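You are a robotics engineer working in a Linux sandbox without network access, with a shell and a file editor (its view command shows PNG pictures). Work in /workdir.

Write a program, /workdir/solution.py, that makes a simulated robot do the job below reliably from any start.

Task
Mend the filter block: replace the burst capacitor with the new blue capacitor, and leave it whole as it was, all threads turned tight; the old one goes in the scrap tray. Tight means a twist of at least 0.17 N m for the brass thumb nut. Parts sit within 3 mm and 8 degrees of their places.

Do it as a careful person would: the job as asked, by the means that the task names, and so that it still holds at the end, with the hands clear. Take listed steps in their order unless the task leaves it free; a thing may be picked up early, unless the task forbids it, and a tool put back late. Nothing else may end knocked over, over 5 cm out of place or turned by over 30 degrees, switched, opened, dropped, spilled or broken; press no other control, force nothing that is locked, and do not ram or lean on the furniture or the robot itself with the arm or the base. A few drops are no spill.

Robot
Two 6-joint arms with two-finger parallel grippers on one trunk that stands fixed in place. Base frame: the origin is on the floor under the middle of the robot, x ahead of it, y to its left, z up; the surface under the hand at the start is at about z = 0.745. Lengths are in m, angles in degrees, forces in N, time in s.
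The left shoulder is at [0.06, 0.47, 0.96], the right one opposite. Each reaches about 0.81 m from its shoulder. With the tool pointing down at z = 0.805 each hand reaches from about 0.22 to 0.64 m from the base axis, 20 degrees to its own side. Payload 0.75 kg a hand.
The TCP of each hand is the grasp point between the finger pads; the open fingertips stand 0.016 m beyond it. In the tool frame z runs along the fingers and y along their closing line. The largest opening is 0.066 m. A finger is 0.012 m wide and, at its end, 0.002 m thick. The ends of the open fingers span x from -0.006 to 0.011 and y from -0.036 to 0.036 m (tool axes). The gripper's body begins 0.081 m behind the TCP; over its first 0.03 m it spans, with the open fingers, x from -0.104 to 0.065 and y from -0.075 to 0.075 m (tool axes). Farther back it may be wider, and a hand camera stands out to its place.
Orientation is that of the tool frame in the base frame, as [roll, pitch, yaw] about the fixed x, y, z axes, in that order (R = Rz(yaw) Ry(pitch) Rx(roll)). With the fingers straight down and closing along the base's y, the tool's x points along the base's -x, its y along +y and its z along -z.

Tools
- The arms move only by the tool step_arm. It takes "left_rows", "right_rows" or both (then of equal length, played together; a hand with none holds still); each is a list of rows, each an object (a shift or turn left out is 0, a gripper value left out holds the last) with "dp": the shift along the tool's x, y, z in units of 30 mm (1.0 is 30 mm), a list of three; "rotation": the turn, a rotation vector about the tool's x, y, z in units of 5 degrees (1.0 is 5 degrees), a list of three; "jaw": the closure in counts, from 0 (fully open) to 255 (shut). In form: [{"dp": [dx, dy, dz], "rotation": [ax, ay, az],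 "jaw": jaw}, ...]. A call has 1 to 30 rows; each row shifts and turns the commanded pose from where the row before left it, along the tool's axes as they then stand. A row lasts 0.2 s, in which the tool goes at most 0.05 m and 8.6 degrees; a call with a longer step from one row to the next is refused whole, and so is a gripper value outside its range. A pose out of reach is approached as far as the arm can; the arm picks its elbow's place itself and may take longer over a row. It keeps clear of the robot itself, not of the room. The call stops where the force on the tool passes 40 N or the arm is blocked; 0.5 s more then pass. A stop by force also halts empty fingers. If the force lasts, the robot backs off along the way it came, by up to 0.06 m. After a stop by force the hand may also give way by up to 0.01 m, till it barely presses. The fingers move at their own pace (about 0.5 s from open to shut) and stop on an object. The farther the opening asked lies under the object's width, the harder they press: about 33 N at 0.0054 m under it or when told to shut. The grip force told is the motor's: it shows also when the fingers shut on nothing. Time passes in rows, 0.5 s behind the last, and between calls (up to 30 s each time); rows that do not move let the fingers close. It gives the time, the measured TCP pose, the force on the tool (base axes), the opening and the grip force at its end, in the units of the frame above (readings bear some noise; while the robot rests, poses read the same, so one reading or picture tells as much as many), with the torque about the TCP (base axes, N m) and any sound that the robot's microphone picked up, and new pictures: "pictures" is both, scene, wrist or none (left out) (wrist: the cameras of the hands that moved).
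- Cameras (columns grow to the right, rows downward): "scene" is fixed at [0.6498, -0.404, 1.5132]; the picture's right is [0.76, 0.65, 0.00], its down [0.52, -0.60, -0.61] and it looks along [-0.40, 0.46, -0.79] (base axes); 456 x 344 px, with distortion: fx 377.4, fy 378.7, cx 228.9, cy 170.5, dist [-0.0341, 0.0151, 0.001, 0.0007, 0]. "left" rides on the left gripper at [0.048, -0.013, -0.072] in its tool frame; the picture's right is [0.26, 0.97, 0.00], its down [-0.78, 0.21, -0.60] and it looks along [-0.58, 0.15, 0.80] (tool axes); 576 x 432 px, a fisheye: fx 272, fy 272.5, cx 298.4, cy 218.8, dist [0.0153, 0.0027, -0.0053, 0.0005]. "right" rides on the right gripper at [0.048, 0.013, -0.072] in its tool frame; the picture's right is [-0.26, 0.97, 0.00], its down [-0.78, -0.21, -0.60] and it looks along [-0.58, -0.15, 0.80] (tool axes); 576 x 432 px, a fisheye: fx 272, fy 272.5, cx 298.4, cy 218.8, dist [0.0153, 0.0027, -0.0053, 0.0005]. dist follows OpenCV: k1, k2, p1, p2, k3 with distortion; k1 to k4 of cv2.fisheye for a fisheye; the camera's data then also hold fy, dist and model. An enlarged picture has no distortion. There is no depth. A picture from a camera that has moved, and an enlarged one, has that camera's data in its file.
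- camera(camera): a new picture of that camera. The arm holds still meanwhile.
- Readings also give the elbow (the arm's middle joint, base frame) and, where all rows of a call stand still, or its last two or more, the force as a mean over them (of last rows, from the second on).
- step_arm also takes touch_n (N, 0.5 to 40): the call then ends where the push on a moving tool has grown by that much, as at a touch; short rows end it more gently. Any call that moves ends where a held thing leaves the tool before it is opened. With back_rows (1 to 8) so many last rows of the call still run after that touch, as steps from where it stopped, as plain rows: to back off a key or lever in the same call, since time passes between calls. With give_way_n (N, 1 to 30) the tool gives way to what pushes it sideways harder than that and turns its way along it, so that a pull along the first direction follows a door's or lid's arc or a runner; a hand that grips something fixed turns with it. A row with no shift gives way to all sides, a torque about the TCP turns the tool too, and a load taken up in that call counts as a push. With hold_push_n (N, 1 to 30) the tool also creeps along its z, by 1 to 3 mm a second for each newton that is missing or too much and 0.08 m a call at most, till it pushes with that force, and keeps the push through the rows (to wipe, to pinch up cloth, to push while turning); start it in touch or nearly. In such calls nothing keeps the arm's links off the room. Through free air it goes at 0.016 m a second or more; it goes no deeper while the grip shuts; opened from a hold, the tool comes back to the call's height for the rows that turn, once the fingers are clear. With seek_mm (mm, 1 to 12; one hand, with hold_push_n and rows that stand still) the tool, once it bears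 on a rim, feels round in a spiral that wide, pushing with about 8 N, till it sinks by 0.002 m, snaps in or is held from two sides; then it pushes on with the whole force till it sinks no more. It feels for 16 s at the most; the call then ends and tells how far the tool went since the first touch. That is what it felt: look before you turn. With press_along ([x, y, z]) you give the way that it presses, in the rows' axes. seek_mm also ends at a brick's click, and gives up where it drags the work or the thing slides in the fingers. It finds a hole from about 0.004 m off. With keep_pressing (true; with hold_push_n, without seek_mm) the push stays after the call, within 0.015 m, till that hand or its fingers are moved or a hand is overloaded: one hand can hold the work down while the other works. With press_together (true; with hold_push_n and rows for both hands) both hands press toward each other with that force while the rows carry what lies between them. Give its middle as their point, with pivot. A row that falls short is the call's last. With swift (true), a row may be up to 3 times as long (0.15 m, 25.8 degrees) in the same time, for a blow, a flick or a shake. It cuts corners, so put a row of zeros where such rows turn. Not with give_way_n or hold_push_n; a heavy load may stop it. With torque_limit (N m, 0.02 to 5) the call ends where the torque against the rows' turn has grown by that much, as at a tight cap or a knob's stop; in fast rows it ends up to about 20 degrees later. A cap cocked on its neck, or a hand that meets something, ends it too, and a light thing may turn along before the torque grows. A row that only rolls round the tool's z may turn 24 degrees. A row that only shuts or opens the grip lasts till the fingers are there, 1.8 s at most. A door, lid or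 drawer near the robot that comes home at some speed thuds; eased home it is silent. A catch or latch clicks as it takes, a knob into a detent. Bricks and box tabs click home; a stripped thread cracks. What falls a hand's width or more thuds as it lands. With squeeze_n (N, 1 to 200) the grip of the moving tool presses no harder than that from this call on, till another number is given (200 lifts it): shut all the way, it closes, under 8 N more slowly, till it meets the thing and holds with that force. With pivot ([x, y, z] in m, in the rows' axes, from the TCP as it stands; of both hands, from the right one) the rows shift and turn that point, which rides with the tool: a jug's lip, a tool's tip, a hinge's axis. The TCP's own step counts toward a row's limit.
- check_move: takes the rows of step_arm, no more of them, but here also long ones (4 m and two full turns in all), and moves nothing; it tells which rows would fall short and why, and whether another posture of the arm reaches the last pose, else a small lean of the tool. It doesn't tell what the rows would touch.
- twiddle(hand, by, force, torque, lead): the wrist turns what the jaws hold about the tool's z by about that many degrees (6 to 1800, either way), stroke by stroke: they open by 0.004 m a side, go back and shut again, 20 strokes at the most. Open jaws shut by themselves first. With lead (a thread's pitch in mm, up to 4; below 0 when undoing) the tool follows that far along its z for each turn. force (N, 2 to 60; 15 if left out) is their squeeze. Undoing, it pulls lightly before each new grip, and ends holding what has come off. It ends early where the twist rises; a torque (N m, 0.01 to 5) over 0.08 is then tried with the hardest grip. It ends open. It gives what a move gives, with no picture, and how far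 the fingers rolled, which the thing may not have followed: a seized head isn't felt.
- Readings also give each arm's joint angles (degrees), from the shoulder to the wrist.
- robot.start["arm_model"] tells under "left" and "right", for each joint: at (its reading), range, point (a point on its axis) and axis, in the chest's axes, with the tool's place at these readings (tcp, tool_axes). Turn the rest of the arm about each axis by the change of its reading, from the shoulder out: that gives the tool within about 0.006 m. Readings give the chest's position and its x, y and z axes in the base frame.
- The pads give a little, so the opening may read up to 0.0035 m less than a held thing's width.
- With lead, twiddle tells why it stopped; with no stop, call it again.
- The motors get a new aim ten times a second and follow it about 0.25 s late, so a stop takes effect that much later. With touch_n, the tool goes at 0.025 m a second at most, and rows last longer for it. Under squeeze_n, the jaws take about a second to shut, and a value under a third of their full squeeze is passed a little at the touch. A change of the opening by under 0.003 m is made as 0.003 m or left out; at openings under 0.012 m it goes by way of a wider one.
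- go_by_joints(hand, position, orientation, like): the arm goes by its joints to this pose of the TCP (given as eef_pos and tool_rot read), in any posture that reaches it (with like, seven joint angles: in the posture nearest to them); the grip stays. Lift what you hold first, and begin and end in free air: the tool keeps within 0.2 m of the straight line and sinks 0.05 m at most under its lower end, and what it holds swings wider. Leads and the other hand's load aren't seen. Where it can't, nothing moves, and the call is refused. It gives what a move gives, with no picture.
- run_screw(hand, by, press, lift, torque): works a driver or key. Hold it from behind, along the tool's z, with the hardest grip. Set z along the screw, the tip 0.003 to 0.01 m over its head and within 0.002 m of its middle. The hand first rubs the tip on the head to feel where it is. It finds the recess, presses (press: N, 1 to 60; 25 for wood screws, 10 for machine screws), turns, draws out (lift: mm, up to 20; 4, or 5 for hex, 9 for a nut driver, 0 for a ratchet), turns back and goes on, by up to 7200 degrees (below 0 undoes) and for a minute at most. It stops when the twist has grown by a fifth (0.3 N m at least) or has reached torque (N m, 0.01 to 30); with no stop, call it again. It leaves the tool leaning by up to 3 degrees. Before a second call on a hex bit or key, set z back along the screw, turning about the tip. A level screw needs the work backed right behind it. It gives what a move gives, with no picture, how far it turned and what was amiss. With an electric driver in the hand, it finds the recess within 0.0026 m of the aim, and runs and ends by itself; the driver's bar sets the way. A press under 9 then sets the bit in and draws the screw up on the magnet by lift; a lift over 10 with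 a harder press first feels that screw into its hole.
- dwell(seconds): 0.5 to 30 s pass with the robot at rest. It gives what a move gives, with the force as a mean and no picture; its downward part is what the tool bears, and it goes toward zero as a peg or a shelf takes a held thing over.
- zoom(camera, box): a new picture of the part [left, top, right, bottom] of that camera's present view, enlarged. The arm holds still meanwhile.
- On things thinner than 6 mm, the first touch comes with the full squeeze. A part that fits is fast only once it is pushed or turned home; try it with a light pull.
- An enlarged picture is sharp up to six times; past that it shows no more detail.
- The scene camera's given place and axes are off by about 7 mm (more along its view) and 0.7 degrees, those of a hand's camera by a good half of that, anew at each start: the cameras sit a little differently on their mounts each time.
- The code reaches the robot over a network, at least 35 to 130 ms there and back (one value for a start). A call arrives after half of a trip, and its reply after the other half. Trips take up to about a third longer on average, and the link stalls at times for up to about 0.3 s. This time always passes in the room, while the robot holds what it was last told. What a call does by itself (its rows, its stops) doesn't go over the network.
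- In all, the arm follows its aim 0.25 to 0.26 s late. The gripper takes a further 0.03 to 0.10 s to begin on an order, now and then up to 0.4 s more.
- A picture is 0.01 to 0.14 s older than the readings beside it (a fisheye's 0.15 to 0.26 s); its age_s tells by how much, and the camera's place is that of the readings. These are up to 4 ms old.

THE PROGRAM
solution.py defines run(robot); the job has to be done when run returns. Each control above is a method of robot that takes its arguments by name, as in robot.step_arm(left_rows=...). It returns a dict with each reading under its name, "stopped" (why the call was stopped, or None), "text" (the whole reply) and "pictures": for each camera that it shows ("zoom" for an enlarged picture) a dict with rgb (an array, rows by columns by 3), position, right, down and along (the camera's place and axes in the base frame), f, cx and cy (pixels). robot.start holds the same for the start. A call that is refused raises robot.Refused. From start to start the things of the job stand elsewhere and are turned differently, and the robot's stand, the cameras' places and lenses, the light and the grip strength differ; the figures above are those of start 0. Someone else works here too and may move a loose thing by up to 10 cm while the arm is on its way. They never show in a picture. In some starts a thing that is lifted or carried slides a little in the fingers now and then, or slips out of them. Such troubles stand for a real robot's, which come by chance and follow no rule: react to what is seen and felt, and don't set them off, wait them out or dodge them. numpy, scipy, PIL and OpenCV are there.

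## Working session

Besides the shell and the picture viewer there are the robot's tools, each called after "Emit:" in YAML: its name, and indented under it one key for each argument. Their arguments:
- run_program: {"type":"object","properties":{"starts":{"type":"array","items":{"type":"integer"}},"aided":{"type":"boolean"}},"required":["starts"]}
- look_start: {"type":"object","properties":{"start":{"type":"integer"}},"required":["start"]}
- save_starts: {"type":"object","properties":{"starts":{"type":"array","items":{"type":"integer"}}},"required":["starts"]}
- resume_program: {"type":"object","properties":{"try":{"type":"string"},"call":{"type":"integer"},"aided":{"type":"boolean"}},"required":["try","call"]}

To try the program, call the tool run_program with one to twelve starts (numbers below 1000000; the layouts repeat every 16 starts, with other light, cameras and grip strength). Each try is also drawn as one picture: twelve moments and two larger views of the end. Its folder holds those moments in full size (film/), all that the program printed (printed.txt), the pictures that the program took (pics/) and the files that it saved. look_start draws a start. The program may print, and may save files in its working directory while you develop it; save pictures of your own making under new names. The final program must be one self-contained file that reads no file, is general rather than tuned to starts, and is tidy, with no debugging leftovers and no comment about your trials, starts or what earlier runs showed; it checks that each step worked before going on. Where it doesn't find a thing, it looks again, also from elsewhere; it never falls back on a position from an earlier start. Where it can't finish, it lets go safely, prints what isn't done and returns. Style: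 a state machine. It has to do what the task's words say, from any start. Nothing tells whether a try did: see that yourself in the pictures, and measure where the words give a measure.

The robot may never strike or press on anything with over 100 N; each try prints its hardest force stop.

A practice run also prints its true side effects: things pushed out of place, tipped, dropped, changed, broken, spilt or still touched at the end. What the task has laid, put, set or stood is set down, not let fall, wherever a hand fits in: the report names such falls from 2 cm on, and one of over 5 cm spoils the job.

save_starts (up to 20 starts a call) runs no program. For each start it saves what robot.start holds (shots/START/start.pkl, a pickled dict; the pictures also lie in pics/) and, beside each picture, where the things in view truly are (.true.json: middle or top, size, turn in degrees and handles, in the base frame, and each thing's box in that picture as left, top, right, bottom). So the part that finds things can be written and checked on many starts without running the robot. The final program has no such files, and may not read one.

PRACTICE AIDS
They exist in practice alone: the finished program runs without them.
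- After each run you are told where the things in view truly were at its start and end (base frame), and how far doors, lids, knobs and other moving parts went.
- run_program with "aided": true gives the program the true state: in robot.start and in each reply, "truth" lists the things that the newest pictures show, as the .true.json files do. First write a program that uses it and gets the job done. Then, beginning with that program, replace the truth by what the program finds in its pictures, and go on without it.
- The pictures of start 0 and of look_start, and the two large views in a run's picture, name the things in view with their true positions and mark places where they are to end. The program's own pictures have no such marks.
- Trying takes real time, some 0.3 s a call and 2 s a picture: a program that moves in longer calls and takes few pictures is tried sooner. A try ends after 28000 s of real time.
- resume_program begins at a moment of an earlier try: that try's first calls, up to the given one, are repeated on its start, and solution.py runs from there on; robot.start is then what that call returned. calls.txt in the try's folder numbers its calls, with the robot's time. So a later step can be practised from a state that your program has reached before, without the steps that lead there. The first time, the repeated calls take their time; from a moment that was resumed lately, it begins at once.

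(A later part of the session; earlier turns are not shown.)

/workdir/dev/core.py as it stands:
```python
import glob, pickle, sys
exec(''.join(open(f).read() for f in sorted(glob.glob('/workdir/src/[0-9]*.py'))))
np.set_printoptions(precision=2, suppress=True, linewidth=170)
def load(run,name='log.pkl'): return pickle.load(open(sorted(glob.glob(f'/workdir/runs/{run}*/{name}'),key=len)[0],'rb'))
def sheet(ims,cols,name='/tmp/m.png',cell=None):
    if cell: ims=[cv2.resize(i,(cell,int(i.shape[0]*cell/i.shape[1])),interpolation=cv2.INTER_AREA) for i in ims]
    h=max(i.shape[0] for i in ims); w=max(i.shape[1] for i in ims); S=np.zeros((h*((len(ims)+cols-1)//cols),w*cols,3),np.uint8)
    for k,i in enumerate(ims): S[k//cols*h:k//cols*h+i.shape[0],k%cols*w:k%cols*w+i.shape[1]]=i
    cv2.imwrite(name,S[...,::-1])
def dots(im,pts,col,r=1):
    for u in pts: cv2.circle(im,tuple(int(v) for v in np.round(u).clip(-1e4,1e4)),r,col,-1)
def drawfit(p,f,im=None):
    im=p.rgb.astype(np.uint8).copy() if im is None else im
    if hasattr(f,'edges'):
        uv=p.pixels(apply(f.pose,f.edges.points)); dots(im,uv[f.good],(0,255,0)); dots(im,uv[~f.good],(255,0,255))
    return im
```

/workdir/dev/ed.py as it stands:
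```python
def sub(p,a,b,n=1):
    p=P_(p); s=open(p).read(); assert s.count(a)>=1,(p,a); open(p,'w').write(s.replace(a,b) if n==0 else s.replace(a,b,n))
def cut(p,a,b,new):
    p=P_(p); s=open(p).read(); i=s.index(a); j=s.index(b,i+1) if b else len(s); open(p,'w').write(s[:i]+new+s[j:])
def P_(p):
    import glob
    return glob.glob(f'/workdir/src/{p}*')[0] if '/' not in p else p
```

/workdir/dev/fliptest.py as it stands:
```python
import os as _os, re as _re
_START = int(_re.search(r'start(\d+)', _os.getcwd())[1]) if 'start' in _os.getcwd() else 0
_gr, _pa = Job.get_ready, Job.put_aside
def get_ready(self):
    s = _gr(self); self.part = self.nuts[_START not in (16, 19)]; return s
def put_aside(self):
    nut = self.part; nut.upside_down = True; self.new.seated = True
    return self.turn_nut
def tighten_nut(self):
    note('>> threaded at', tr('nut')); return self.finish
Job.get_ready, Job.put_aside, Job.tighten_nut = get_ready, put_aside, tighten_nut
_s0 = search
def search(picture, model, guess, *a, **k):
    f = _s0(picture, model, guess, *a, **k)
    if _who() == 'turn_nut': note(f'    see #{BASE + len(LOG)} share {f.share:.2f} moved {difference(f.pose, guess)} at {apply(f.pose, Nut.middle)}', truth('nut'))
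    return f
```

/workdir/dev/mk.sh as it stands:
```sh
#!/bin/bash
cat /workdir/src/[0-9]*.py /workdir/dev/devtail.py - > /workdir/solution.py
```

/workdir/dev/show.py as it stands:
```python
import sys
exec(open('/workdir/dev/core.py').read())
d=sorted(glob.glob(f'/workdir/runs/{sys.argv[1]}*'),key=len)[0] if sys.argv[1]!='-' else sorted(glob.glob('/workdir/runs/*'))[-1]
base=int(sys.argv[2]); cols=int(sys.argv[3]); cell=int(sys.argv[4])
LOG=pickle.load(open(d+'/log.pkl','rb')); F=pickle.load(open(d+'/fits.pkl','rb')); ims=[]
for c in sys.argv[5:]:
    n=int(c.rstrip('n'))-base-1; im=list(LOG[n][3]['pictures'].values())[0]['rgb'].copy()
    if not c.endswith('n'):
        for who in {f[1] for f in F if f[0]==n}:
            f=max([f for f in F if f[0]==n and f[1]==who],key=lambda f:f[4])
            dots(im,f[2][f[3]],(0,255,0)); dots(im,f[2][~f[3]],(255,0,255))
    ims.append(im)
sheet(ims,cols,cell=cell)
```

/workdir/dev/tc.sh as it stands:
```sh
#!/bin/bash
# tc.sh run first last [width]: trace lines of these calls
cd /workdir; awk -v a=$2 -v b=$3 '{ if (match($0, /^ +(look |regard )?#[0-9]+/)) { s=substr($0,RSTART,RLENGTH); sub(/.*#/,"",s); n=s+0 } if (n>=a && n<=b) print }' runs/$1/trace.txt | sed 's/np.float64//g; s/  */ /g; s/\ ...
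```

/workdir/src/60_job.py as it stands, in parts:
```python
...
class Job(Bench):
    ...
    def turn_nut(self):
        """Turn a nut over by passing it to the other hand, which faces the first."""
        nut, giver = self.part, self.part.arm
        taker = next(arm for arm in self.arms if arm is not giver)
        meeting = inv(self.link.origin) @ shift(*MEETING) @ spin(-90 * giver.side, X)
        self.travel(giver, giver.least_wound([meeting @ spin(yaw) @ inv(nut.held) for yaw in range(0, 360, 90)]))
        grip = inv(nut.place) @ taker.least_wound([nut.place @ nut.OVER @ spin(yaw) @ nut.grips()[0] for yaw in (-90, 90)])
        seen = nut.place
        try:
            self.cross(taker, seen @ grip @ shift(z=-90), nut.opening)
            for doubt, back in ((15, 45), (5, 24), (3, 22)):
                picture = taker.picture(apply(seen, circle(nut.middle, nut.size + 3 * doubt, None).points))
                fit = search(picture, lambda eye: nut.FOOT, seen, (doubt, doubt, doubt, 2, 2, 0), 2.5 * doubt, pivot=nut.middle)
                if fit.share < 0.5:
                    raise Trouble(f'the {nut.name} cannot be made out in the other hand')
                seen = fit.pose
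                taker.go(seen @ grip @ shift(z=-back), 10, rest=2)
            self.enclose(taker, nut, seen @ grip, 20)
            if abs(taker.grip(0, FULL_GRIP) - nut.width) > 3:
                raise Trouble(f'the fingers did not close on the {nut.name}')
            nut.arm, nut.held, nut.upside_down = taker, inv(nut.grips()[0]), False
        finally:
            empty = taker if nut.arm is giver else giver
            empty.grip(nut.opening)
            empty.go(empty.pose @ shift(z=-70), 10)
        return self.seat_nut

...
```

```bash
cd /workdir; python3 - <<'E'
exec(open('/workdir/dev/ed.py').read())
sub('60',"((15, 45), (5, 24), (3, 22))","((15, 45), (5, 22))")
E
dev/mk.sh < dev/fliptest.py
```

```text
(no output)
```

Emit:
run_program:
  starts: [16,18,19,21,23,27,28,31]
  aided: true

```text
start 16: the program ran to its end; ended at 345 s after 184 calls; force stops 0; side effects: none; picture: runs/046_start16/film.png
truly, at the start (base frame, m): grey filter cover middle [0.375, 0.03, 0.8], turned -90.0 degrees; blue capacitor middle [0.472, 0.245, 0.768], turned 171.0 degrees; brass thumb nut middle [0.375, 0.094, 0.823], turned -90.0 degrees; brass thumb nut middle [0.375, -0.034, 0.823], turned -90.0 degrees; scrap tray top [0.398, -0.195, 0.761], turned -90.0 degrees; scrap tray middle [0.398, -0.195, 0.769], turned -90.0 degrees; filter block middle [0.403, 0.03, 0.793], turned -90.0 degrees; filter board middle [0.388, 0.03, 0.761], turned -90.0 degrees; speaker plug middle [0.528, -0.17, 0.752], turned -177.0 degrees; dummy load middle [0.608, -0.09, 0.781], turned -90.0 degrees; speaker lead middle [0.574, -0.315, 0.748]
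truly, at the end (base frame, m): grey filter cover middle [0.375, 0.03, 0.8], turned -90.0 degrees; blue capacitor middle [0.472, 0.245, 0.768], turned 171.0 degrees; brass thumb nut middle [0.375, 0.094, 0.829], turned 144.0 degrees; brass thumb nut middle [0.375, -0.034, 0.823], turned -90.0 degrees; scrap tray top [0.398, -0.195, 0.761], turned -90.0 degrees; scrap tray middle [0.398, -0.195, 0.769], turned -90.0 degrees; spare power valve middle [0.58, 0.42, 0.817], turned -90.0 degrees; spare rectifier valve middle [0.58, 0.36, 0.815], turned -90.0 degrees; glass fuse middle [0.537, 0.26, 0.779], turned -90.0 degrees; blackened fuse middle [0.537, 0.215, 0.779], turned -90.0 degrees; valve rack middle [0.565, 0.3, 0.756], turned -90.0 degrees; speaker lead middle [0.574, -0.315, 0.748]; spare preamp valve middle [0.585, 0.245, 0.798], turned -90.0 degrees; speaker plug middle [0.528, -0.17, 0.752], turned -177.0 degrees; glass beaker middle [0.63, 0.505, 0.8], turned -90.0 degrees; filter block middle [0.403, 0.03, 0.793], turned -90.0 degrees
truly, parts that move: test button slides from 0 (shut) to 2 (open) mm: -0 at the start, -0 to -0 on the way, -0 at the end; valve type knob turns from -50 (shut) to 100 (open) degrees: -0 at the start, -0 to -0 on the way, -0 at the end; bench outlet switch turns from -12 (shut) to 12 (open) degrees: -12 at the start, -12 to -12 on the way, -12 at the end
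seat_nut: the left nut cannot be made out in the fingers
seat_nut: the left nut is upside down

start 18: the program ran to its end; ended at 271 s after 158 calls; force stops 0; side effects: none; picture: runs/046_start18/film.png
truly, at the start (base frame, m): grey filter cover middle [0.375, 0.03, 0.8], turned -90.0 degrees; blue capacitor middle [0.387, 0.226, 0.768], turned -55.0 degrees; brass thumb nut middle [0.375, 0.094, 0.823], turned -90.0 degrees; brass thumb nut middle [0.375, -0.034, 0.823], turned -90.0 degrees; scrap tray top [0.398, -0.195, 0.761], turned -90.0 degrees; filter block middle [0.403, 0.03, 0.793], turned -90.0 degrees; scrap tray middle [0.398, -0.195, 0.769], turned -90.0 degrees; filter board middle [0.388, 0.03, 0.761], turned -90.0 degrees; speaker plug middle [0.528, -0.17, 0.752], turned -177.0 degrees; dummy load middle [0.607, -0.09, 0.781], turned -90.0 degrees; spare preamp valve middle [0.585, 0.245, 0.798], turned -90.0 degrees; spare rectifier valve middle [0.58, 0.36, 0.815], turned -90.0 degrees; amplifier plug middle [0.705, 0.022, 0.793], turned -90.0 degrees; speaker lead middle [0.574, -0.315, 0.748]; valve rack middle [0.565, 0.3, 0.756], turned -90.0 degrees
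truly, at the end (base frame, m): grey filter cover middle [0.374, 0.03, 0.8], turned -90.0 degrees; blue capacitor middle [0.387, 0.225, 0.768], turned -55.0 degrees; brass thumb nut middle [0.375, 0.094, 0.823], turned -90.0 degrees; brass thumb nut middle [0.374, -0.034, 0.829], turned 156.0 degrees; scrap tray top [0.398, -0.195, 0.761], turned -90.0 degrees; scrap tray middle [0.398, -0.195, 0.769], turned -90.0 degrees; spare rectifier valve middle [0.58, 0.36, 0.815], turned -90.0 degrees; glass fuse middle [0.537, 0.26, 0.779], turned -90.0 degrees; blackened fuse middle [0.537, 0.215, 0.779], turned -90.0 degrees; valve rack middle [0.565, 0.3, 0.756], turned -90.0 degrees; spare preamp valve middle [0.585, 0.245, 0.798], turned -90.0 degrees; speaker lead middle [0.574, -0.315, 0.748]; speaker plug middle [0.528, -0.17, 0.752], turned -177.0 degrees; filter block middle [0.402, 0.03, 0.793], turned -90.0 degrees; filter board middle [0.388, 0.03, 0.761], turned -90.0 degrees; amplifier cord middle [0.661, -0.328, 0.768]
truly, parts that move: test button slides from 0 (shut) to 2 (open) mm: -0 at the start, -0 to -0 on the way, -0 at the end; valve type knob turns from -50 (shut) to 100 (open) degrees: -0 at the start, -0 to -0 on the way, -0 at the end; bench outlet switch turns from -12 (shut) to 12 (open) degrees: -12 at the start, -12 to -12 on the way, -12 at the end; rectifier retainer turns from 0 (shut) to 14 (open) degrees: -0 at the start, -0 to -0 on the way, -0 at the end
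seat_nut: the right nut is upside down

start 19: the program ran to its end; ended at 291 s after 163 calls; force stops 0; side effects: none; picture: runs/046_start19/film.png
truly, at the start (base frame, m): grey filter cover middle [0.425, 0.08, 0.8], turned -90.0 degrees; blue capacitor middle [0.344, 0.152, 0.768], turned -86.0 degrees; brass thumb nut middle [0.425, 0.144, 0.823], turned -90.0 degrees; brass thumb nut middle [0.425, 0.016, 0.823], turned -90.0 degrees; scrap tray top [0.448, -0.145, 0.761], turned -90.0 degrees; filter block middle [0.453, 0.08, 0.793], turned -90.0 degrees; scrap tray middle [0.448, -0.145, 0.769], turned -90.0 degrees; filter board middle [0.438, 0.08, 0.761], turned -90.0 degrees; spare preamp valve middle [0.635, 0.295, 0.798], turned -90.0 degrees; speaker plug middle [0.578, -0.12, 0.752], turned -177.0 degrees; spare rectifier valve middle [0.63, 0.41, 0.815], turned -90.0 degrees
truly, at the end (base frame, m): grey filter cover middle [0.425, 0.08, 0.8], turned -90.0 degrees; blue capacitor middle [0.344, 0.152, 0.768], turned -86.0 degrees; brass thumb nut middle [0.425, 0.144, 0.829], turned -144.0 degrees; brass thumb nut middle [0.425, 0.016, 0.823], turned -90.0 degrees; scrap tray top [0.448, -0.145, 0.761], turned -90.0 degrees; glass fuse middle [0.587, 0.31, 0.779], turned -90.0 degrees; scrap tray middle [0.448, -0.145, 0.769], turned -90.0 degrees; spare rectifier valve middle [0.63, 0.41, 0.815], turned -90.0 degrees; spare power valve middle [0.63, 0.47, 0.817], turned -90.0 degrees; valve rack middle [0.615, 0.35, 0.756], turned -90.0 degrees; filter block middle [0.453, 0.08, 0.793], turned -90.0 degrees; filter board middle [0.438, 0.08, 0.761], turned -90.0 degrees; speaker lead middle [0.624, -0.265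, 0.748]; rectifier retainer middle [0.673, -0.588, 0.857], turned to -0.0 degrees (shut 0.0, open 14.0)
truly, parts that move: test button slides from 0 (shut) to 2 (open) mm: -0 at the start, -0 to -0 on the way, -0 at the end; valve type knob turns from -50 (shut) to 100 (open) degrees: -0 at the start, -0 to -0 on the way, -0 at the end; bench outlet switch turns from -12 (shut) to 12 (open) degrees: -12 at the start, -12 to -12 on the way, -12 at the end; rectifier retainer turns from 0 (shut) to 14 (open) degrees: -0 at the start, -0 to -0 on the way, -0 at the end
seat_nut: the left nut is upside down
turn_nut: the left nut cannot be made out in the other hand

start 21: the program ran to its end; ended at 263 s after 149 calls; force stops 0; side effects: none; picture: runs/046_start21/film.png
truly, at the start (base frame, m): grey filter cover middle [0.375, 0.13, 0.8], turned -90.0 degrees; blue capacitor middle [0.339, 0.267, 0.768], turned 44.0 degrees; brass thumb nut middle [0.375, 0.194, 0.823], turned -90.0 degrees; brass thumb nut middle [0.375, 0.066, 0.823], turned -90.0 degrees; scrap tray top [0.398, -0.095, 0.761], turned -90.0 degrees; scrap tray middle [0.398, -0.095, 0.769], turned -90.0 degrees; filter block middle [0.403, 0.13, 0.793], turned -90.0 degrees; filter board middle [0.388, 0.13, 0.761], turned -90.0 degrees; speaker plug middle [0.528, -0.07, 0.752], turned -177.0 degrees; dummy load middle [0.608, 0.01, 0.781], turned -90.0 degrees; speaker lead middle [0.574, -0.215, 0.748]; spare preamp valve middle [0.585, 0.345, 0.798], turned -90.0 degrees; spare rectifier valve middle [0.58, 0.46, 0.815], turned -90.0 degrees; valve rack middle [0.565, 0.4, 0.756], turned -90.0 degrees; spare power valve middle [0.58, 0.52, 0.817], turned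 -90.0 degrees; amplifier plug middle [0.705, 0.122, 0.793], turned -90.0 degrees
truly, at the end (base frame, m): grey filter cover middle [0.375, 0.13, 0.8], turned -90.0 degrees; blue capacitor middle [0.339, 0.267, 0.768], turned 44.0 degrees; brass thumb nut middle [0.375, 0.194, 0.823], turned -90.0 degrees; brass thumb nut middle [0.375, 0.066, 0.829], turned 142.0 degrees; scrap tray top [0.398, -0.095, 0.761], turned -90.0 degrees; filter block middle [0.403, 0.13, 0.793], turned -90.0 degrees; filter board middle [0.388, 0.13, 0.761], turned -90.0 degrees; valve rack middle [0.565, 0.4, 0.756], turned -90.0 degrees; scrap tray middle [0.398, -0.095, 0.769], turned -90.0 degrees; rectifier retainer middle [0.623, -0.537, 0.857], turned to -0.0 degrees (shut 0.0, open 14.0); speaker lead middle [0.574, -0.215, 0.748]; rectifier valve middle [0.637, -0.547, 0.833], turned -91.0 degrees; power valve middle [0.636, -0.613, 0.831], turned -91.0 degrees; amplifier power switch middle [0.589, -0.707, 0.886], turned to -18.0 degrees (shut -18.0, open 18.0)
truly, parts that move: test button slides from 0 (shut) to 2 (open) mm: -0 at the start, -0 to -0 on the way, -0 at the end; valve type knob turns from -50 (shut) to 100 (open) degrees: -0 at the start, -0 to -0 on the way, -0 at the end; bench outlet switch turns from -12 (shut) to 12 (open) degrees: -12 at the start, -12 to -12 on the way, -12 at the end; amplifier power switch turns from -18 (shut) to 18 (open) degrees: -18 at the start, -18 to -18 on the way, -18 at the end; rectifier retainer turns from 0 (shut) to 14 (open) degrees: -0 at the start, -0 to -0 on the way, -0 at the end
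seat_nut: the right nut is upside down

start 23: the program ran to its end; ended at 266 s after 147 calls; force stops 0; side effects: none; picture: runs/046_start23/film.png
truly, at the start (base frame, m): grey filter cover middle [0.375, -0.02, 0.8], turned -90.0 degrees; blue capacitor middle [0.356, 0.11, 0.768], turned 76.0 degrees; brass thumb nut middle [0.375, 0.044, 0.823], turned -90.0 degrees; brass thumb nut middle [0.375, -0.084, 0.823], turned -90.0 degrees; scrap tray top [0.398, -0.245, 0.761], turned -90.0 degrees; filter block middle [0.403, -0.02, 0.793], turned -90.0 degrees; filter board middle [0.388, -0.02, 0.761], turned -90.0 degrees; spare preamp valve middle [0.585, 0.195, 0.798], turned -90.0 degrees; scrap tray middle [0.398, -0.245, 0.769], turned -90.0 degrees; spare rectifier valve middle [0.58, 0.31, 0.815], turned -90.0 degrees; valve rack middle [0.565, 0.25, 0.756], turned -90.0 degrees; speaker plug middle [0.528, -0.22, 0.752], turned -177.0 degrees; test button middle [0.717, 0.155, 0.822], slid to -0.0 (shut 0.0, open 0.002); dummy load middle [0.607, -0.14, 0.781], turned -90.0 degrees; bench outlet switch middle [0.709, 0.05, 0.784], turned to -12.0 degrees (shut -12.0, open 12.0); amplifier plug middle [0.705, -0.028, 0.793], turned -90.0 degrees
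truly, at the end (base frame, m): grey filter cover middle [0.375, -0.02, 0.8], turned -90.0 degrees; blue capacitor middle [0.356, 0.11, 0.768], turned 76.0 degrees; brass thumb nut middle [0.375, 0.044, 0.823], turned -90.0 degrees; brass thumb nut middle [0.375, -0.084, 0.829], turned 169.0 degrees; scrap tray top [0.398, -0.245, 0.761], turned -90.0 degrees; scrap tray middle [0.398, -0.245, 0.769], turned -90.0 degrees; spare power valve middle [0.58, 0.37, 0.817], turned -90.0 degrees; spare rectifier valve middle [0.58, 0.31, 0.815], turned -90.0 degrees; glass fuse middle [0.537, 0.21, 0.779], turned -90.0 degrees; speaker plug middle [0.528, -0.22, 0.752], turned -177.0 degrees; speaker lead middle [0.574, -0.365, 0.748]; valve rack middle [0.565, 0.25, 0.756], turned -90.0 degrees; blackened fuse middle [0.537, 0.165, 0.779], turned -90.0 degrees; spare preamp valve middle [0.585, 0.195, 0.798], turned -90.0 degrees; amplifier cord middle [0.661, -0.378, 0.768]; filter block middle [0.403, -0.021, 0.793], turned -90.0 degrees
truly, parts that move: test button slides from 0 (shut) to 2 (open) mm: -0 at the start, -0 to -0 on the way, -0 at the end; bench outlet switch turns from -12 (shut) to 12 (open) degrees: -12 at the start, -12 to -12 on the way, -12 at the end; valve type knob turns from -50 (shut) to 100 (open) degrees: -0 at the start, -0 to -0 on the way, -0 at the end
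seat_nut: the right nut is upside down

start 27: the program ran to its end; ended at 216 s after 114 calls; force stops 0; side effects: none; picture: runs/046_start27/film.png
truly, at the start (base frame, m): grey filter cover middle [0.375, 0.08, 0.8], turned -90.0 degrees; blue capacitor middle [0.294, 0.128, 0.768], turned 177.0 degrees; brass thumb nut middle [0.375, 0.144, 0.823], turned -90.0 degrees; brass thumb nut middle [0.375, 0.016, 0.823], turned -90.0 degrees; scrap tray top [0.398, -0.145, 0.761], turned -90.0 degrees; scrap tray middle [0.398, -0.145, 0.769], turned -90.0 degrees; filter block middle [0.403, 0.08, 0.793], turned -90.0 degrees; filter board middle [0.388, 0.08, 0.761], turned -90.0 degrees; speaker plug middle [0.528, -0.12, 0.752], turned -177.0 degrees; spare preamp valve middle [0.585, 0.295, 0.798], turned -90.0 degrees; dummy load middle [0.608, -0.04, 0.781], turned -90.0 degrees; speaker lead middle [0.574, -0.265, 0.748]; spare rectifier valve middle [0.58, 0.41, 0.815], turned -90.0 degrees; valve rack middle [0.565, 0.35, 0.756], turned -90.0 degrees; test button middle [0.717, 0.255, 0.822], slid to -0.0 (shut 0.0, open 0.002); amplifier cord middle [0.661, -0.278, 0.768]
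truly, at the end (base frame, m): grey filter cover middle [0.375, 0.08, 0.8], turned -90.0 degrees; blue capacitor middle [0.294, 0.128, 0.768], turned 177.0 degrees; brass thumb nut middle [0.375, 0.144, 0.823], turned -90.0 degrees; brass thumb nut middle [0.374, 0.016, 0.829], turned -37.0 degrees; scrap tray top [0.398, -0.145, 0.761], turned -90.0 degrees; scrap tray middle [0.398, -0.145, 0.769], turned -90.0 degrees; valve rack middle [0.565, 0.35, 0.756], turned -90.0 degrees; speaker lead middle [0.574, -0.265, 0.748]; filter block middle [0.403, 0.08, 0.793], turned -90.0 degrees; filter board middle [0.388, 0.08, 0.761], turned -90.0 degrees; speaker plug middle [0.528, -0.12, 0.752], turned -177.0 degrees; rectifier valve middle [0.637, -0.597, 0.833], turned -91.0 degrees; amplifier cord middle [0.661, -0.278, 0.768]; fuse cap middle [0.594, -0.7, 0.896], turned -91.0 degrees
truly, parts that move: test button slides from 0 (shut) to 2 (open) mm: -0 at the start, -0 to -0 on the way, -0 at the end; bench outlet switch turns from -12 (shut) to 12 (open) degrees: -12 at the start, -12 to -12 on the way, -12 at the end; valve type knob turns from -50 (shut) to 100 (open) degrees: -0 at the start, -0 to -0 on the way, -0 at the end; rectifier retainer turns from 0 (shut) to 14 (open) degrees: -0 at the start, -0 to -0 on the way, -0 at the end
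seat_nut: the right nut is upside down

start 28: the program ran to its end; ended at 444 s after 248 calls; force stops 5, the hardest at 53 N; side effects: ht nut1 on the floor; picture: runs/046_start28/film.png
truly, at the start (base frame, m): grey filter cover middle [0.375, -0.02, 0.8], turned -90.0 degrees; blue capacitor middle [0.339, 0.173, 0.768], turned 1.0 degrees; brass thumb nut middle [0.375, 0.044, 0.823], turned -90.0 degrees; brass thumb nut middle [0.375, -0.084, 0.823], turned -90.0 degrees; scrap tray top [0.398, -0.245, 0.761], turned -90.0 degrees; filter block middle [0.403, -0.02, 0.793], turned -90.0 degrees; filter board middle [0.388, -0.02, 0.761], turned -90.0 degrees; scrap tray middle [0.398, -0.245, 0.769], turned -90.0 degrees; spare preamp valve middle [0.585, 0.195, 0.798], turned -90.0 degrees; valve rack middle [0.565, 0.25, 0.756], turned -90.0 degrees; spare rectifier valve middle [0.58, 0.31, 0.815], turned -90.0 degrees; speaker plug middle [0.528, -0.22, 0.752], turned -177.0 degrees; dummy load middle [0.607, -0.14, 0.781], turned -90.0 degrees; spare power valve middle [0.58, 0.37, 0.817], turned -90.0 degrees; test button middle [0.717, 0.155, 0.822], slid to -0.0 (shut 0.0, open 0.002); bench outlet switch middle [0.709, 0.05, 0.784], turned to -12.0 degrees (shut -12.0, open 12.0)
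truly, at the end (base frame, m): grey filter cover middle [0.375, -0.02, 0.8], turned -90.0 degrees; blue capacitor middle [0.339, 0.173, 0.768], turned 1.0 degrees; brass thumb nut middle [0.375, 0.044, 0.823], turned -90.0 degrees; brass thumb nut middle [0.047, 0.488, 0.006], turned -153.0 degrees; scrap tray top [0.398, -0.245, 0.761], turned -90.0 degrees; scrap tray middle [0.398, -0.245, 0.769], turned -90.0 degrees; spare power valve middle [0.58, 0.37, 0.817], turned -90.0 degrees; spare rectifier valve middle [0.58, 0.31, 0.815], turned -90.0 degrees; speaker plug middle [0.528, -0.22, 0.752], turned -177.0 degrees; speaker lead middle [0.574, -0.365, 0.748]; glass fuse middle [0.537, 0.21, 0.779], turned -90.0 degrees; valve rack middle [0.565, 0.25, 0.756], turned -90.0 degrees; blackened fuse middle [0.537, 0.165, 0.779], turned -90.0 degrees; spare preamp valve middle [0.585, 0.195, 0.798], turned -90.0 degrees; glass beaker middle [0.63, 0.455, 0.8], turned -90.0 degrees; filter block middle [0.403, -0.02, 0.793], turned -90.0 degrees
truly, parts that move: test button slides from 0 (shut) to 2 (open) mm: -0 at the start, -0 to -0 on the way, -0 at the end; bench outlet switch turns from -12 (shut) to 12 (open) degrees: -12 at the start, -12 to -12 on the way, -12 at the end; valve type knob turns from -50 (shut) to 100 (open) degrees: -0 at the start, -0 to -0 on the way, -0 at the end; valve tester switch turns from -12 (shut) to 12 (open) degrees: -12 at the start, -12 to -12 on the way, -12 at the end
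seat_nut: the right nut is upside down
turn_nut: the right hand was stopped: stopped in row 7 (right hand): the force on the tool passed its limit at 45 N (the readings are from after the stop) (hand on the other arm); the commanded pose is now the measured one
recover: the left hand was stopped: stopped in row 3 (left hand): the force on the tool passed its limit at 46 N (the readings are from after the stop) (hand on the other arm); the commanded pose is now the measured one
recover: the left hand was stopped: stopped in row 3 (left hand): the force on the tool passed its limit at 53 N (the readings are from after the stop) (hand on the other arm); the commanded pose is now the measured one
recover: the left hand was stopped: stopped in row 3 (left hand): the force on the tool passed its limit at 46 N (the readings are from after the stop) (hand on the other arm); the commanded pose is now the measured one
recover: the left hand was stopped: stopped in row 3 (left hand): the force on the tool passed its limit at 47 N (the readings are from after the stop) (hand on the other arm); the commanded pose is now the measured one
recover: the right nut is nowhere to be seen
recover: the right nut is nowhere to be seen
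recover: the right nut is nowhere to be seen
recover: the right nut is nowhere to be seen
Not done: the burst capacitor is not in the scrap tray
Not done: the right nut is not tight

start 31: the program ran to its end; ended at 209 s after 114 calls; force stops 0; side effects: none; picture: runs/046_start31/film.png
truly, at the start (base frame, m): grey filter cover middle [0.325, 0.03, 0.8], turned -90.0 degrees; blue capacitor middle [0.399, 0.248, 0.768], turned -138.0 degrees; brass thumb nut middle [0.325, 0.094, 0.823], turned -90.0 degrees; brass thumb nut middle [0.325, -0.034, 0.823], turned -90.0 degrees; scrap tray top [0.348, -0.195, 0.761], turned -90.0 degrees; filter block middle [0.353, 0.03, 0.793], turned -90.0 degrees; scrap tray middle [0.348, -0.195, 0.769], turned -90.0 degrees; filter board middle [0.338, 0.03, 0.761], turned -90.0 degrees; speaker plug middle [0.478, -0.17, 0.752], turned -177.0 degrees; dummy load middle [0.557, -0.09, 0.781], turned -90.0 degrees; spare preamp valve middle [0.535, 0.245, 0.798], turned -90.0 degrees; spare rectifier valve middle [0.53, 0.36, 0.815], turned -90.0 degrees; valve rack middle [0.515, 0.3, 0.756], turned -90.0 degrees; amplifier plug middle [0.655, 0.022, 0.793], turned -90.0 degrees; speaker lead middle [0.524, -0.315, 0.748]; test button middle [0.667, 0.205, 0.822], slid to -0.0 (shut 0.0, open 0.002)
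truly, at the end (base frame, m): grey filter cover middle [0.325, 0.03, 0.8], turned -90.0 degrees; blue capacitor middle [0.399, 0.248, 0.768], turned -138.0 degrees; brass thumb nut middle [0.325, 0.094, 0.823], turned -90.0 degrees; brass thumb nut middle [0.324, -0.035, 0.829], turned -7.0 degrees; scrap tray top [0.348, -0.195, 0.761], turned -90.0 degrees; scrap tray middle [0.348, -0.195, 0.769], turned -90.0 degrees; valve rack middle [0.515, 0.3, 0.756], turned -90.0 degrees; speaker lead middle [0.524, -0.315, 0.748]; speaker plug middle [0.478, -0.17, 0.752], turned -177.0 degrees; amplifier cord middle [0.611, -0.328, 0.768]; rectifier valve middle [0.587, -0.647, 0.833], turned -91.0 degrees; filter block middle [0.353, 0.03, 0.793], turned -90.0 degrees; insulated screwdriver middle [0.678, -0.485, 0.755], turned 103.0 degrees; filter board middle [0.338, 0.03, 0.761], turned -90.0 degrees; left power valve retainer middle [0.572, -0.704, 0.857], turned to -0.0 degrees (shut 0.0, open 14.0); fuse cap middle [0.544, -0.75, 0.896], turned -91.0 degrees
truly, parts that move: test button slides from 0 (shut) to 2 (open) mm: -0 at the start, -0 to -0 on the way, -0 at the end; valve type knob turns from -50 (shut) to 100 (open) degrees: -0 at the start, -0 to -0 on the way, -0 at the end; valve tester switch turns from -12 (shut) to 12 (open) degrees: -12 at the start, -12 to -12 on the way, -12 at the end; bench outlet switch turns from -12 (shut) to 12 (open) degrees: -12 at the start, -12 to -12 on the way, -12 at the end; rectifier retainer turns from 0 (shut) to 14 (open) degrees: -0 at the start, -0 to -0 on the way, -0 at the end; left power valve retainer turns from 0 (shut) to 14 (open) degrees: -0 at the start, -0 to -0 on the way, -0 at the end
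seat_nut: the right nut is upside down
```

```bash
cd /workdir; python3 dev/sum.py 046 | grep -v '^ *$'; grep -h 'see #' runs/046*/trace.txt | cut -c1-90
```

```text
046_start16 t=345 real 582 cpu 16 gr0 un8 tn47 sn59 r98 sn108 r130 tn132 sn144 f181
   seek@92(11s) unseen:#94 unseen:#98 
   !! t=190 seat_nut: the left nut cannot be made out in the fingers
   unseen:#103 seek@128(8s) 
   !! t=237 seat_nut: the left nut is upside down
   seek@176(19s) 
   !! t=339 threaded at <brass t [0, 64, 11] 144.0 0> <brass t [0, -64, 5] -90.0 0>
046_start18 t=271 real 460 cpu 12 gr0 un8 tn49 sn62 r98 tn100 sn112 f155
   !! t=177 seat_nut: the right nut is upside down
   !! t=266 threaded at <brass t [1, 64, 5] -90.0 0> <brass t [0, -64, 11] 156.0 0>
046_start19 t=291 real 498 cpu 13 gr0 un11 tn55 sn67 r106 tn108 r115 tn116 sn128 f160
   !! t=191 seat_nut: the left nut is upside down
   !! t=210 turn_nut: the left nut cannot be made out in the other hand
   !! t=285 threaded at <brass t [0, 64, 11] -144.0 0> <brass t [0, -64, 5] -90.0 0>
046_start21 t=263 real 464 cpu 11 gr0 un8 tn50 sn62 r94 tn96 sn112 f146
   !! t=173 seat_nut: the right nut is upside down
   !! t=257 threaded at <brass t [0, 64, 5] -90.0 0> <brass t [0, -64, 11] 142.0 0>
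046_start23 t=266 real 477 cpu 15 gr0 un9 tn51 sn64 r96 tn98 sn110 f144
   !! t=181 seat_nut: the right nut is upside down
   !! t=261 threaded at <brass t [0, 65, 5] -90.0 0> <brass t [0, -63, 11] 169.0 0>
046_start27 t=216 real 393 cpu 8 gr0 un9 tn55 sn67 r81 tn83 sn95 f112
   !! t=152 seat_nut: the right nut is upside down
   seek@107(9s) 
   !! t=211 threaded at <brass t [0, 64, 5] -90.0 0> <brass t [-1, -64, 11] -37.0 0>
046_start28 t=444 real 665 cpu 29 gr0 un8 tn48 sn61 r94 tn96 r108 r110 r112 r114 r116 r149 r182 r213 gu245 f246
   !! t=172 seat_nut: the right nut is upside down
   SND@107:thud STOP@108 SND@108:thud 
   !! t=198 turn_nut: the right hand was stopped: stopped in row 7 (right hand): the force on the tool passed its limit at 45 N (the readings are from after the stop) (hand on the other arm); the commanded pose is now the measured one
   STOP@110 
   !! t=201 recover: the left hand was stopped: stopped in row 3 (left hand): the force on the tool passed its limit at 46 N (the readings are from after the stop) (hand on the other arm); the commanded pose is now the measured one
   STOP@112 
   !! t=204 recover: the left hand was stopped: stopped in row 3 (left hand): the force on the tool passed its limit at 53 N (the readings are from after the stop) (hand on the other arm); the commanded pose is now the measured one
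   STOP@114 
   !! t=206 recover: the left hand was stopped: stopped in row 3 (left hand): the force on the tool passed its limit at 46 N (the readings are from after the stop) (hand on the other arm); the commanded pose is now the measured one
   STOP@116 
   !! t=209 recover: the left hand was stopped: stopped in row 3 (left hand): the force on the tool passed its limit at 47 N (the readings are from after the stop) (hand on the other arm); the commanded pose is now the measured one
   lost:nut lost:nut lost:nut lost:nut lost:nut lost:nut lost:nut lost:nut lost:nut lost:nut 
   !! t=269 recover: the right nut is nowhere to be seen
   lost:nut lost:nut lost:nut lost:nut lost:nut lost:nut lost:nut lost:nut lost:nut lost:nut 
   !! t=327 recover: the right nut is nowhere to be seen
   lost:nut lost:nut lost:nut lost:nut lost:nut lost:nut lost:nut lost:nut lost:nut lost:nut 
   !! t=382 recover: the right nut is nowhere to be seen
   lost:nut lost:nut lost:nut lost:nut lost:nut lost:nut lost:nut lost:nut lost:nut lost:nut 
   !! t=438 recover: the right nut is nowhere to be seen
   !! t=438 Not done: the burst capacitor is not in the scrap tray
   !! t=438 Not done: the right nut is not tight
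046_start31 t=209 real 407 cpu 6 gr0 un8 tn48 sn64 r78 tn80 sn94 f112
   !! t=149 seat_nut: the right nut is upside down
   !! t=205 threaded at <brass t [0, 64, 5] -90.0 0> <brass t [-1, -65, 11] -7.0 0>
    see #51 share 0.77 moved [26.61 -4.19  8.99 -1.18 -0.01 -0.17] at [-13.88 -24.4  193.6
    see #53 share 0.89 moved [ 0.16  0.84  1.61 -1.98 -0.04 -1.03] at [-13.62 -23.57 195.0
    see #136 share 0.58 moved [27.86 -5.57  8.52 -0.86  0.   -0.18] at [-13.21 -26.45 191.
    see #138 share 0.72 moved [ 0.11  0.26  2.11 -1.47  0.01 -0.46] at [-13.06 -26.19 193.
    see #54 share 0.70 moved [-1.22 -4.9  -3.24 -0.84  0.01  0.  ] at [-48.17 -57.05 180.4
    see #56 share 0.89 moved [-0.44 -0.62 -0.12 -2.8   0.03  0.1 ] at [-48.6  -57.66 180.5
    see #104 share 0.70 moved [-1.69 -4.69 -4.81 -0.1  -0.    0.47] at [-50.34 -55.44 181.
    see #106 share 0.87 moved [ 0.24 -1.85 -0.89 -0.29  0.   -0.56] at [-50.15 -57.29 180.
    see #59 share 0.81 moved [36.05 -2.35 28.92  0.2  -0.   -0.06] at [-51.47 -82.74 212.5
    see #61 share 0.52 moved [-0.96  4.   -2.23 -0.05  0.    0.03] at [-52.44 -78.74 210.3
    see #113 share 0.15 moved [-2.96  1.83  0.01  0.01 -0.    0.08] at [-88.08 -75.86 181.
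    see #120 share 0.82 moved [37.28  4.75 31.01 -0.25  0.    0.29] at [-48.02 -72.86 214.
    see #122 share 0.85 moved [-1.85  3.06 -4.9   0.79  0.01  1.35] at [-50.   -69.8  209.
    see #54 share 0.96 moved [ 2.64 -6.14  6.47 -0.92  0.01 -0.28] at [ -45.02 -139.62  19
    see #56 share 0.90 moved [ 0.48  0.94 -0.47 -0.89  0.01 -0.3 ] at [ -44.51 -138.69  19
    see #101 share 0.86 moved [ 3.43 -5.98  7.1  -1.16  0.01 -0.09] at [ -43.59 -139.54  1
    see #103 share 0.67 moved [ 0.36 -0.2  -0.12 -1.77  0.   -0.46] at [ -43.18 -139.75  1
    see #56 share 0.88 moved [21.99  2.38 -3.05 -0.08  0.   -0.63] at [ -9.51  17.71 182.9
    see #58 share 0.88 moved [-0.92 -0.75  0.45 -1.41  0.01 -1.51] at [-10.58  16.97 183.4
    see #102 share 0.80 moved [21.12  1.46 -2.98  0.19  0.   -0.8 ] at [ -6.78  13.79 181.
    see #104 share 0.88 moved [-1.56 -0.1   0.02 -0.03  0.01 -0.73] at [ -8.41  13.69 181.
    see #59 share 0.96 moved [-5.28 -3.74  3.8  -0.89  0.    0.14] at [-50.44 -83.31 189.9
    see #61 share 0.90 moved [ 0.16 -0.07 -0.03 -1.96  0.01  0.48] at [-50.33 -83.39 189.7
    see #87 share 0.64 moved [  1.2    7.49 -10.78   0.49   0.     0.41] at [-41.46 -80.98
    see #89 share 0.65 moved [-0.03 -1.19  1.36  0.73  0.01 -0.1 ] at [-41.5  -82.17 171.2
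    see #53 share 0.79 moved [-25.34  12.32   2.98   0.19   0.     0.31] at [-73.04  29.92
    see #55 share 0.69 moved [ 0.74 -2.22 -1.47  1.27  0.02 -0.81] at [-72.38  27.7  186.5
    see #100 share 0.68 moved [-24.59  12.13   3.42   0.33   0.    -0.06] at [-74.11  30.4
    see #102 share 0.66 moved [-0.21  0.43 -0.71  0.72  0.01  0.06] at [-74.31  30.9  184.
    see #53 share 0.80 moved [-14.39  -4.49   3.17   0.27   0.01  -0.51] at [  6.74 -40.82
    see #55 share 0.85 moved [ 4.1  -1.21 -2.27  1.39  0.05 -1.77] at [ 10.67 -42.02 184.9
    see #85 share 0.69 moved [12.22  4.88  3.13 -0.28 -0.    0.07] at [ 34.42 -20.94 188.6
    see #87 share 0.80 moved [-1.63  2.38 -1.86 -1.31 -0.01  0.79] at [ 32.72 -18.57 186.6
```

```bash
cd /workdir; dev/tc.sh 046_start28 48 61 190; dev/tc.sh 046_start28 96 111 190; python3 dev/show.py 046_start28 0 3 460 53 55 100 102; cp /tmp/m.png /tmp/a.png; python3 dev/show.py 046_start19 0 3 460 59 61 113
```

```text
 #48 r comes_off n=9 touch=6 p=[-0.5 -64.7 45.8] tilt=[0.4 -0.7] j=-160 sp=499 F=[0.3, 0.3, -2.7] tw=-0.03 gap=22.0 
== turn_nut at call 48
 #49 r cross n=1 p=[-0. -64.2 51.7] tilt=[0.5 -0.7] j=-160 sp=501 F=[0.3, 0.3, -2.5] tw=-0.05 gap=22.0 
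 #50 r cross n=30 p=[-23.1 -29.4 124.6] tilt=[-0.1 42.1] j=-60 sp=407 F=[2.1, 2.8, -1.0] tw=0.07 gap=22.0 
 #51 r cross n=29 p=[-47.6 3.6 185.3] tilt=[-0.6 57.3] j=29 sp=372 F=[0.2, -1.6, 0.1] tw=0.03 gap=22.0 
 #52 l cross n=15 p=[-48. 118.2 177.4] tilt=[0.1 -57.3] j=-60 sp=314 F=[-1.7, 1.5, 1.0] tw=0.01 gap=38.0 
 see #53 share 0.79 moved [-25.34 12.32 2.98 0.19 0. 0.31] at [-73.04 29.92 188.18] <brass t [0, 64, 5] -90.0 0> <brass t [-55, 30, 194] 1.0 95>
 #54 l turn_nut n=7 p=[-73.6 89. 193.2] tilt=[1.3 -57.3] j=-63 sp=310 F=[2.9, -2.8, -1.2] tw=0.05 gap=38.0 
 see #55 share 0.69 moved [0.74 -2.22 -1.47 1.27 0.02 -0.81] at [-72.38 27.7 186.59] <brass t [0, 64, 5] -90.0 0> <brass t [-56, 30, 194] 1.0 95>
 #56 l turn_nut n=5 p=[-74.4 63.9 182.3] tilt=[0.1 -57.3] j=-62 sp=328 F=[-2.0, 3.1, 0.6] tw=-0.06 gap=38.0 
 #57 l enclose n=3 p=[-73.1 61.3 186.3] tilt=[-0.2 -57.3] j=-61 sp=332 F=[-1.7, 1.1, 0.9] tw=-0.06 gap=38.0 
 #58 l enclose n=8 touch=8 p=[-71.5 42.4 187.7] tilt=[0.5 -57.3] j=-61 sp=345 F=[-1.5, 2.4, 0.3] tw=0.00 gap=38.0 
 #59 l grip/turn_nut n=1 squee=200 p=[-70.9 42.1 187.6] tilt=[0.6 -57.3] j=-61 sp=345 F=[-3.4, 3.7, 0.2] tw=0.08 gap=22.4 
 #60 r grip/turn_nut n=1 p=[-48.3 4.1 185.2] tilt=[-0.9 57.3] j=30 sp=372 F=[-0.3, -0.9, 1.1] tw=0.03 gap=38.2 
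 #61 r turn_nut n=7 p=[-45.3 -66.2 188.4] tilt=[-0.6 57.3] j=29 sp=327 F=[3.3, 1.5, -1.4] tw=-0.04 gap=38.2 
== seat_nut at call 61
 #96 r back_off n=7 p=[-2.5 -66.9 49.2] tilt=[-2. -2.7] j=-8 sp=507 F=[-0.8, -0.6, -2.3] tw=0.00 gap=22.2 
== turn_nut at call 96
 #97 r cross n=30 p=[-41.9 -3.8 166.4] tilt=[-1. 56.4] j=14 sp=373 F=[0.0, -0.4, 0.9] tw=0.05 gap=22.2 
 #98 r cross n=7 p=[-49.1 6.5 183.9] tilt=[-0.4 57.2] j=26 sp=372 F=[-1.5, -2.3, 0.2] tw=0.05 gap=22.2 
 #99 l cross n=15 p=[-50.1 120.4 174.6] tilt=[0.3 -57.3] j=-60 sp=310 F=[-2.0, 2.0, 2.0] tw=0.02 gap=38.4 
 see #100 share 0.68 moved [-24.59 12.13 3.42 0.33 0. -0.06] at [-74.11 30.46 185.57] <brass t [0, 64, 5] -90.0 0> <brass t [-56, 31, 191] 179.0 80>
 #101 l turn_nut n=7 p=[-73.4 89.8 190.5] tilt=[0.6 -57.3] j=-63 sp=311 F=[2.1, -1.1, -1.7] tw=0.02 gap=38.4 
 see #102 share 0.66 moved [-0.21 0.43 -0.71 0.72 0.01 0.06] at [-74.31 30.9 184.79] <brass t [0, 64, 5] -90.0 0> <brass t [-56, 31, 191] 179.0 80>
 #103 l turn_nut n=5 p=[-75.4 68.8 178.7] tilt=[0.7 -57.3] j=-63 sp=322 F=[-1.1, 1.6, 1.2] tw=-0.06 gap=38.4 
 #104 l enclose n=3 p=[-74.6 64.9 183.9] tilt=[-0.1 -57.3] j=-62 sp=327 F=[-0.9, 1.8, 0.2] tw=-0.03 gap=38.4 
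 #105 l enclose n=8 touch=8 p=[-74.6 44.3 185.3] tilt=[0.8 -57.3] j=-62 sp=340 F=[-2.5, 1.9, 0.5] tw=-0.00 gap=38.4 
 #106 l grip/turn_nut n=1 squee=200 p=[-74.2 43.7 186.5] tilt=[0.9 -57.3] j=-62 sp=341 F=[-1.8, 3.8, 1.1] tw=0.19 gap=22.2 
 #107 r grip/turn_nut n=1 p=[-44.2 5.3 179.7] tilt=[0. 57.2] j=26 sp=374 F=[1.3, -3.4, -1.8] tw=0.27 gap=38.2 thud
 #108 r turn_nut n=7 p=[-83.3 -18.7 184.8] tilt=[-5. 56.9] j=26 sp=342 F=[-1.0, -2.3, 1.2] tw=0.10 gap=38.2 STOP 7 thud
>> turn_nut: the right hand was stopped: STOP 7 (right hand): the force on the tool passed its limit at 45 N (the readings are from after the stop) (hand on the other arm); the commanded pos
== recover at call 108
 #110 l cross n=16 p=[-142. 38.5 196.8] tilt=[-8.2 -56.2] j=-53 sp=330 F=[-0.7, 1.1, 0.1] tw=0.05 gap=12.2 STOP 3 
>> recover: the left hand was stopped: STOP 3 (left hand): the force on the tool passed its limit at 46 N (the readings are from after the stop) (hand on the other arm); the commanded pose i
== recover at call 110
```

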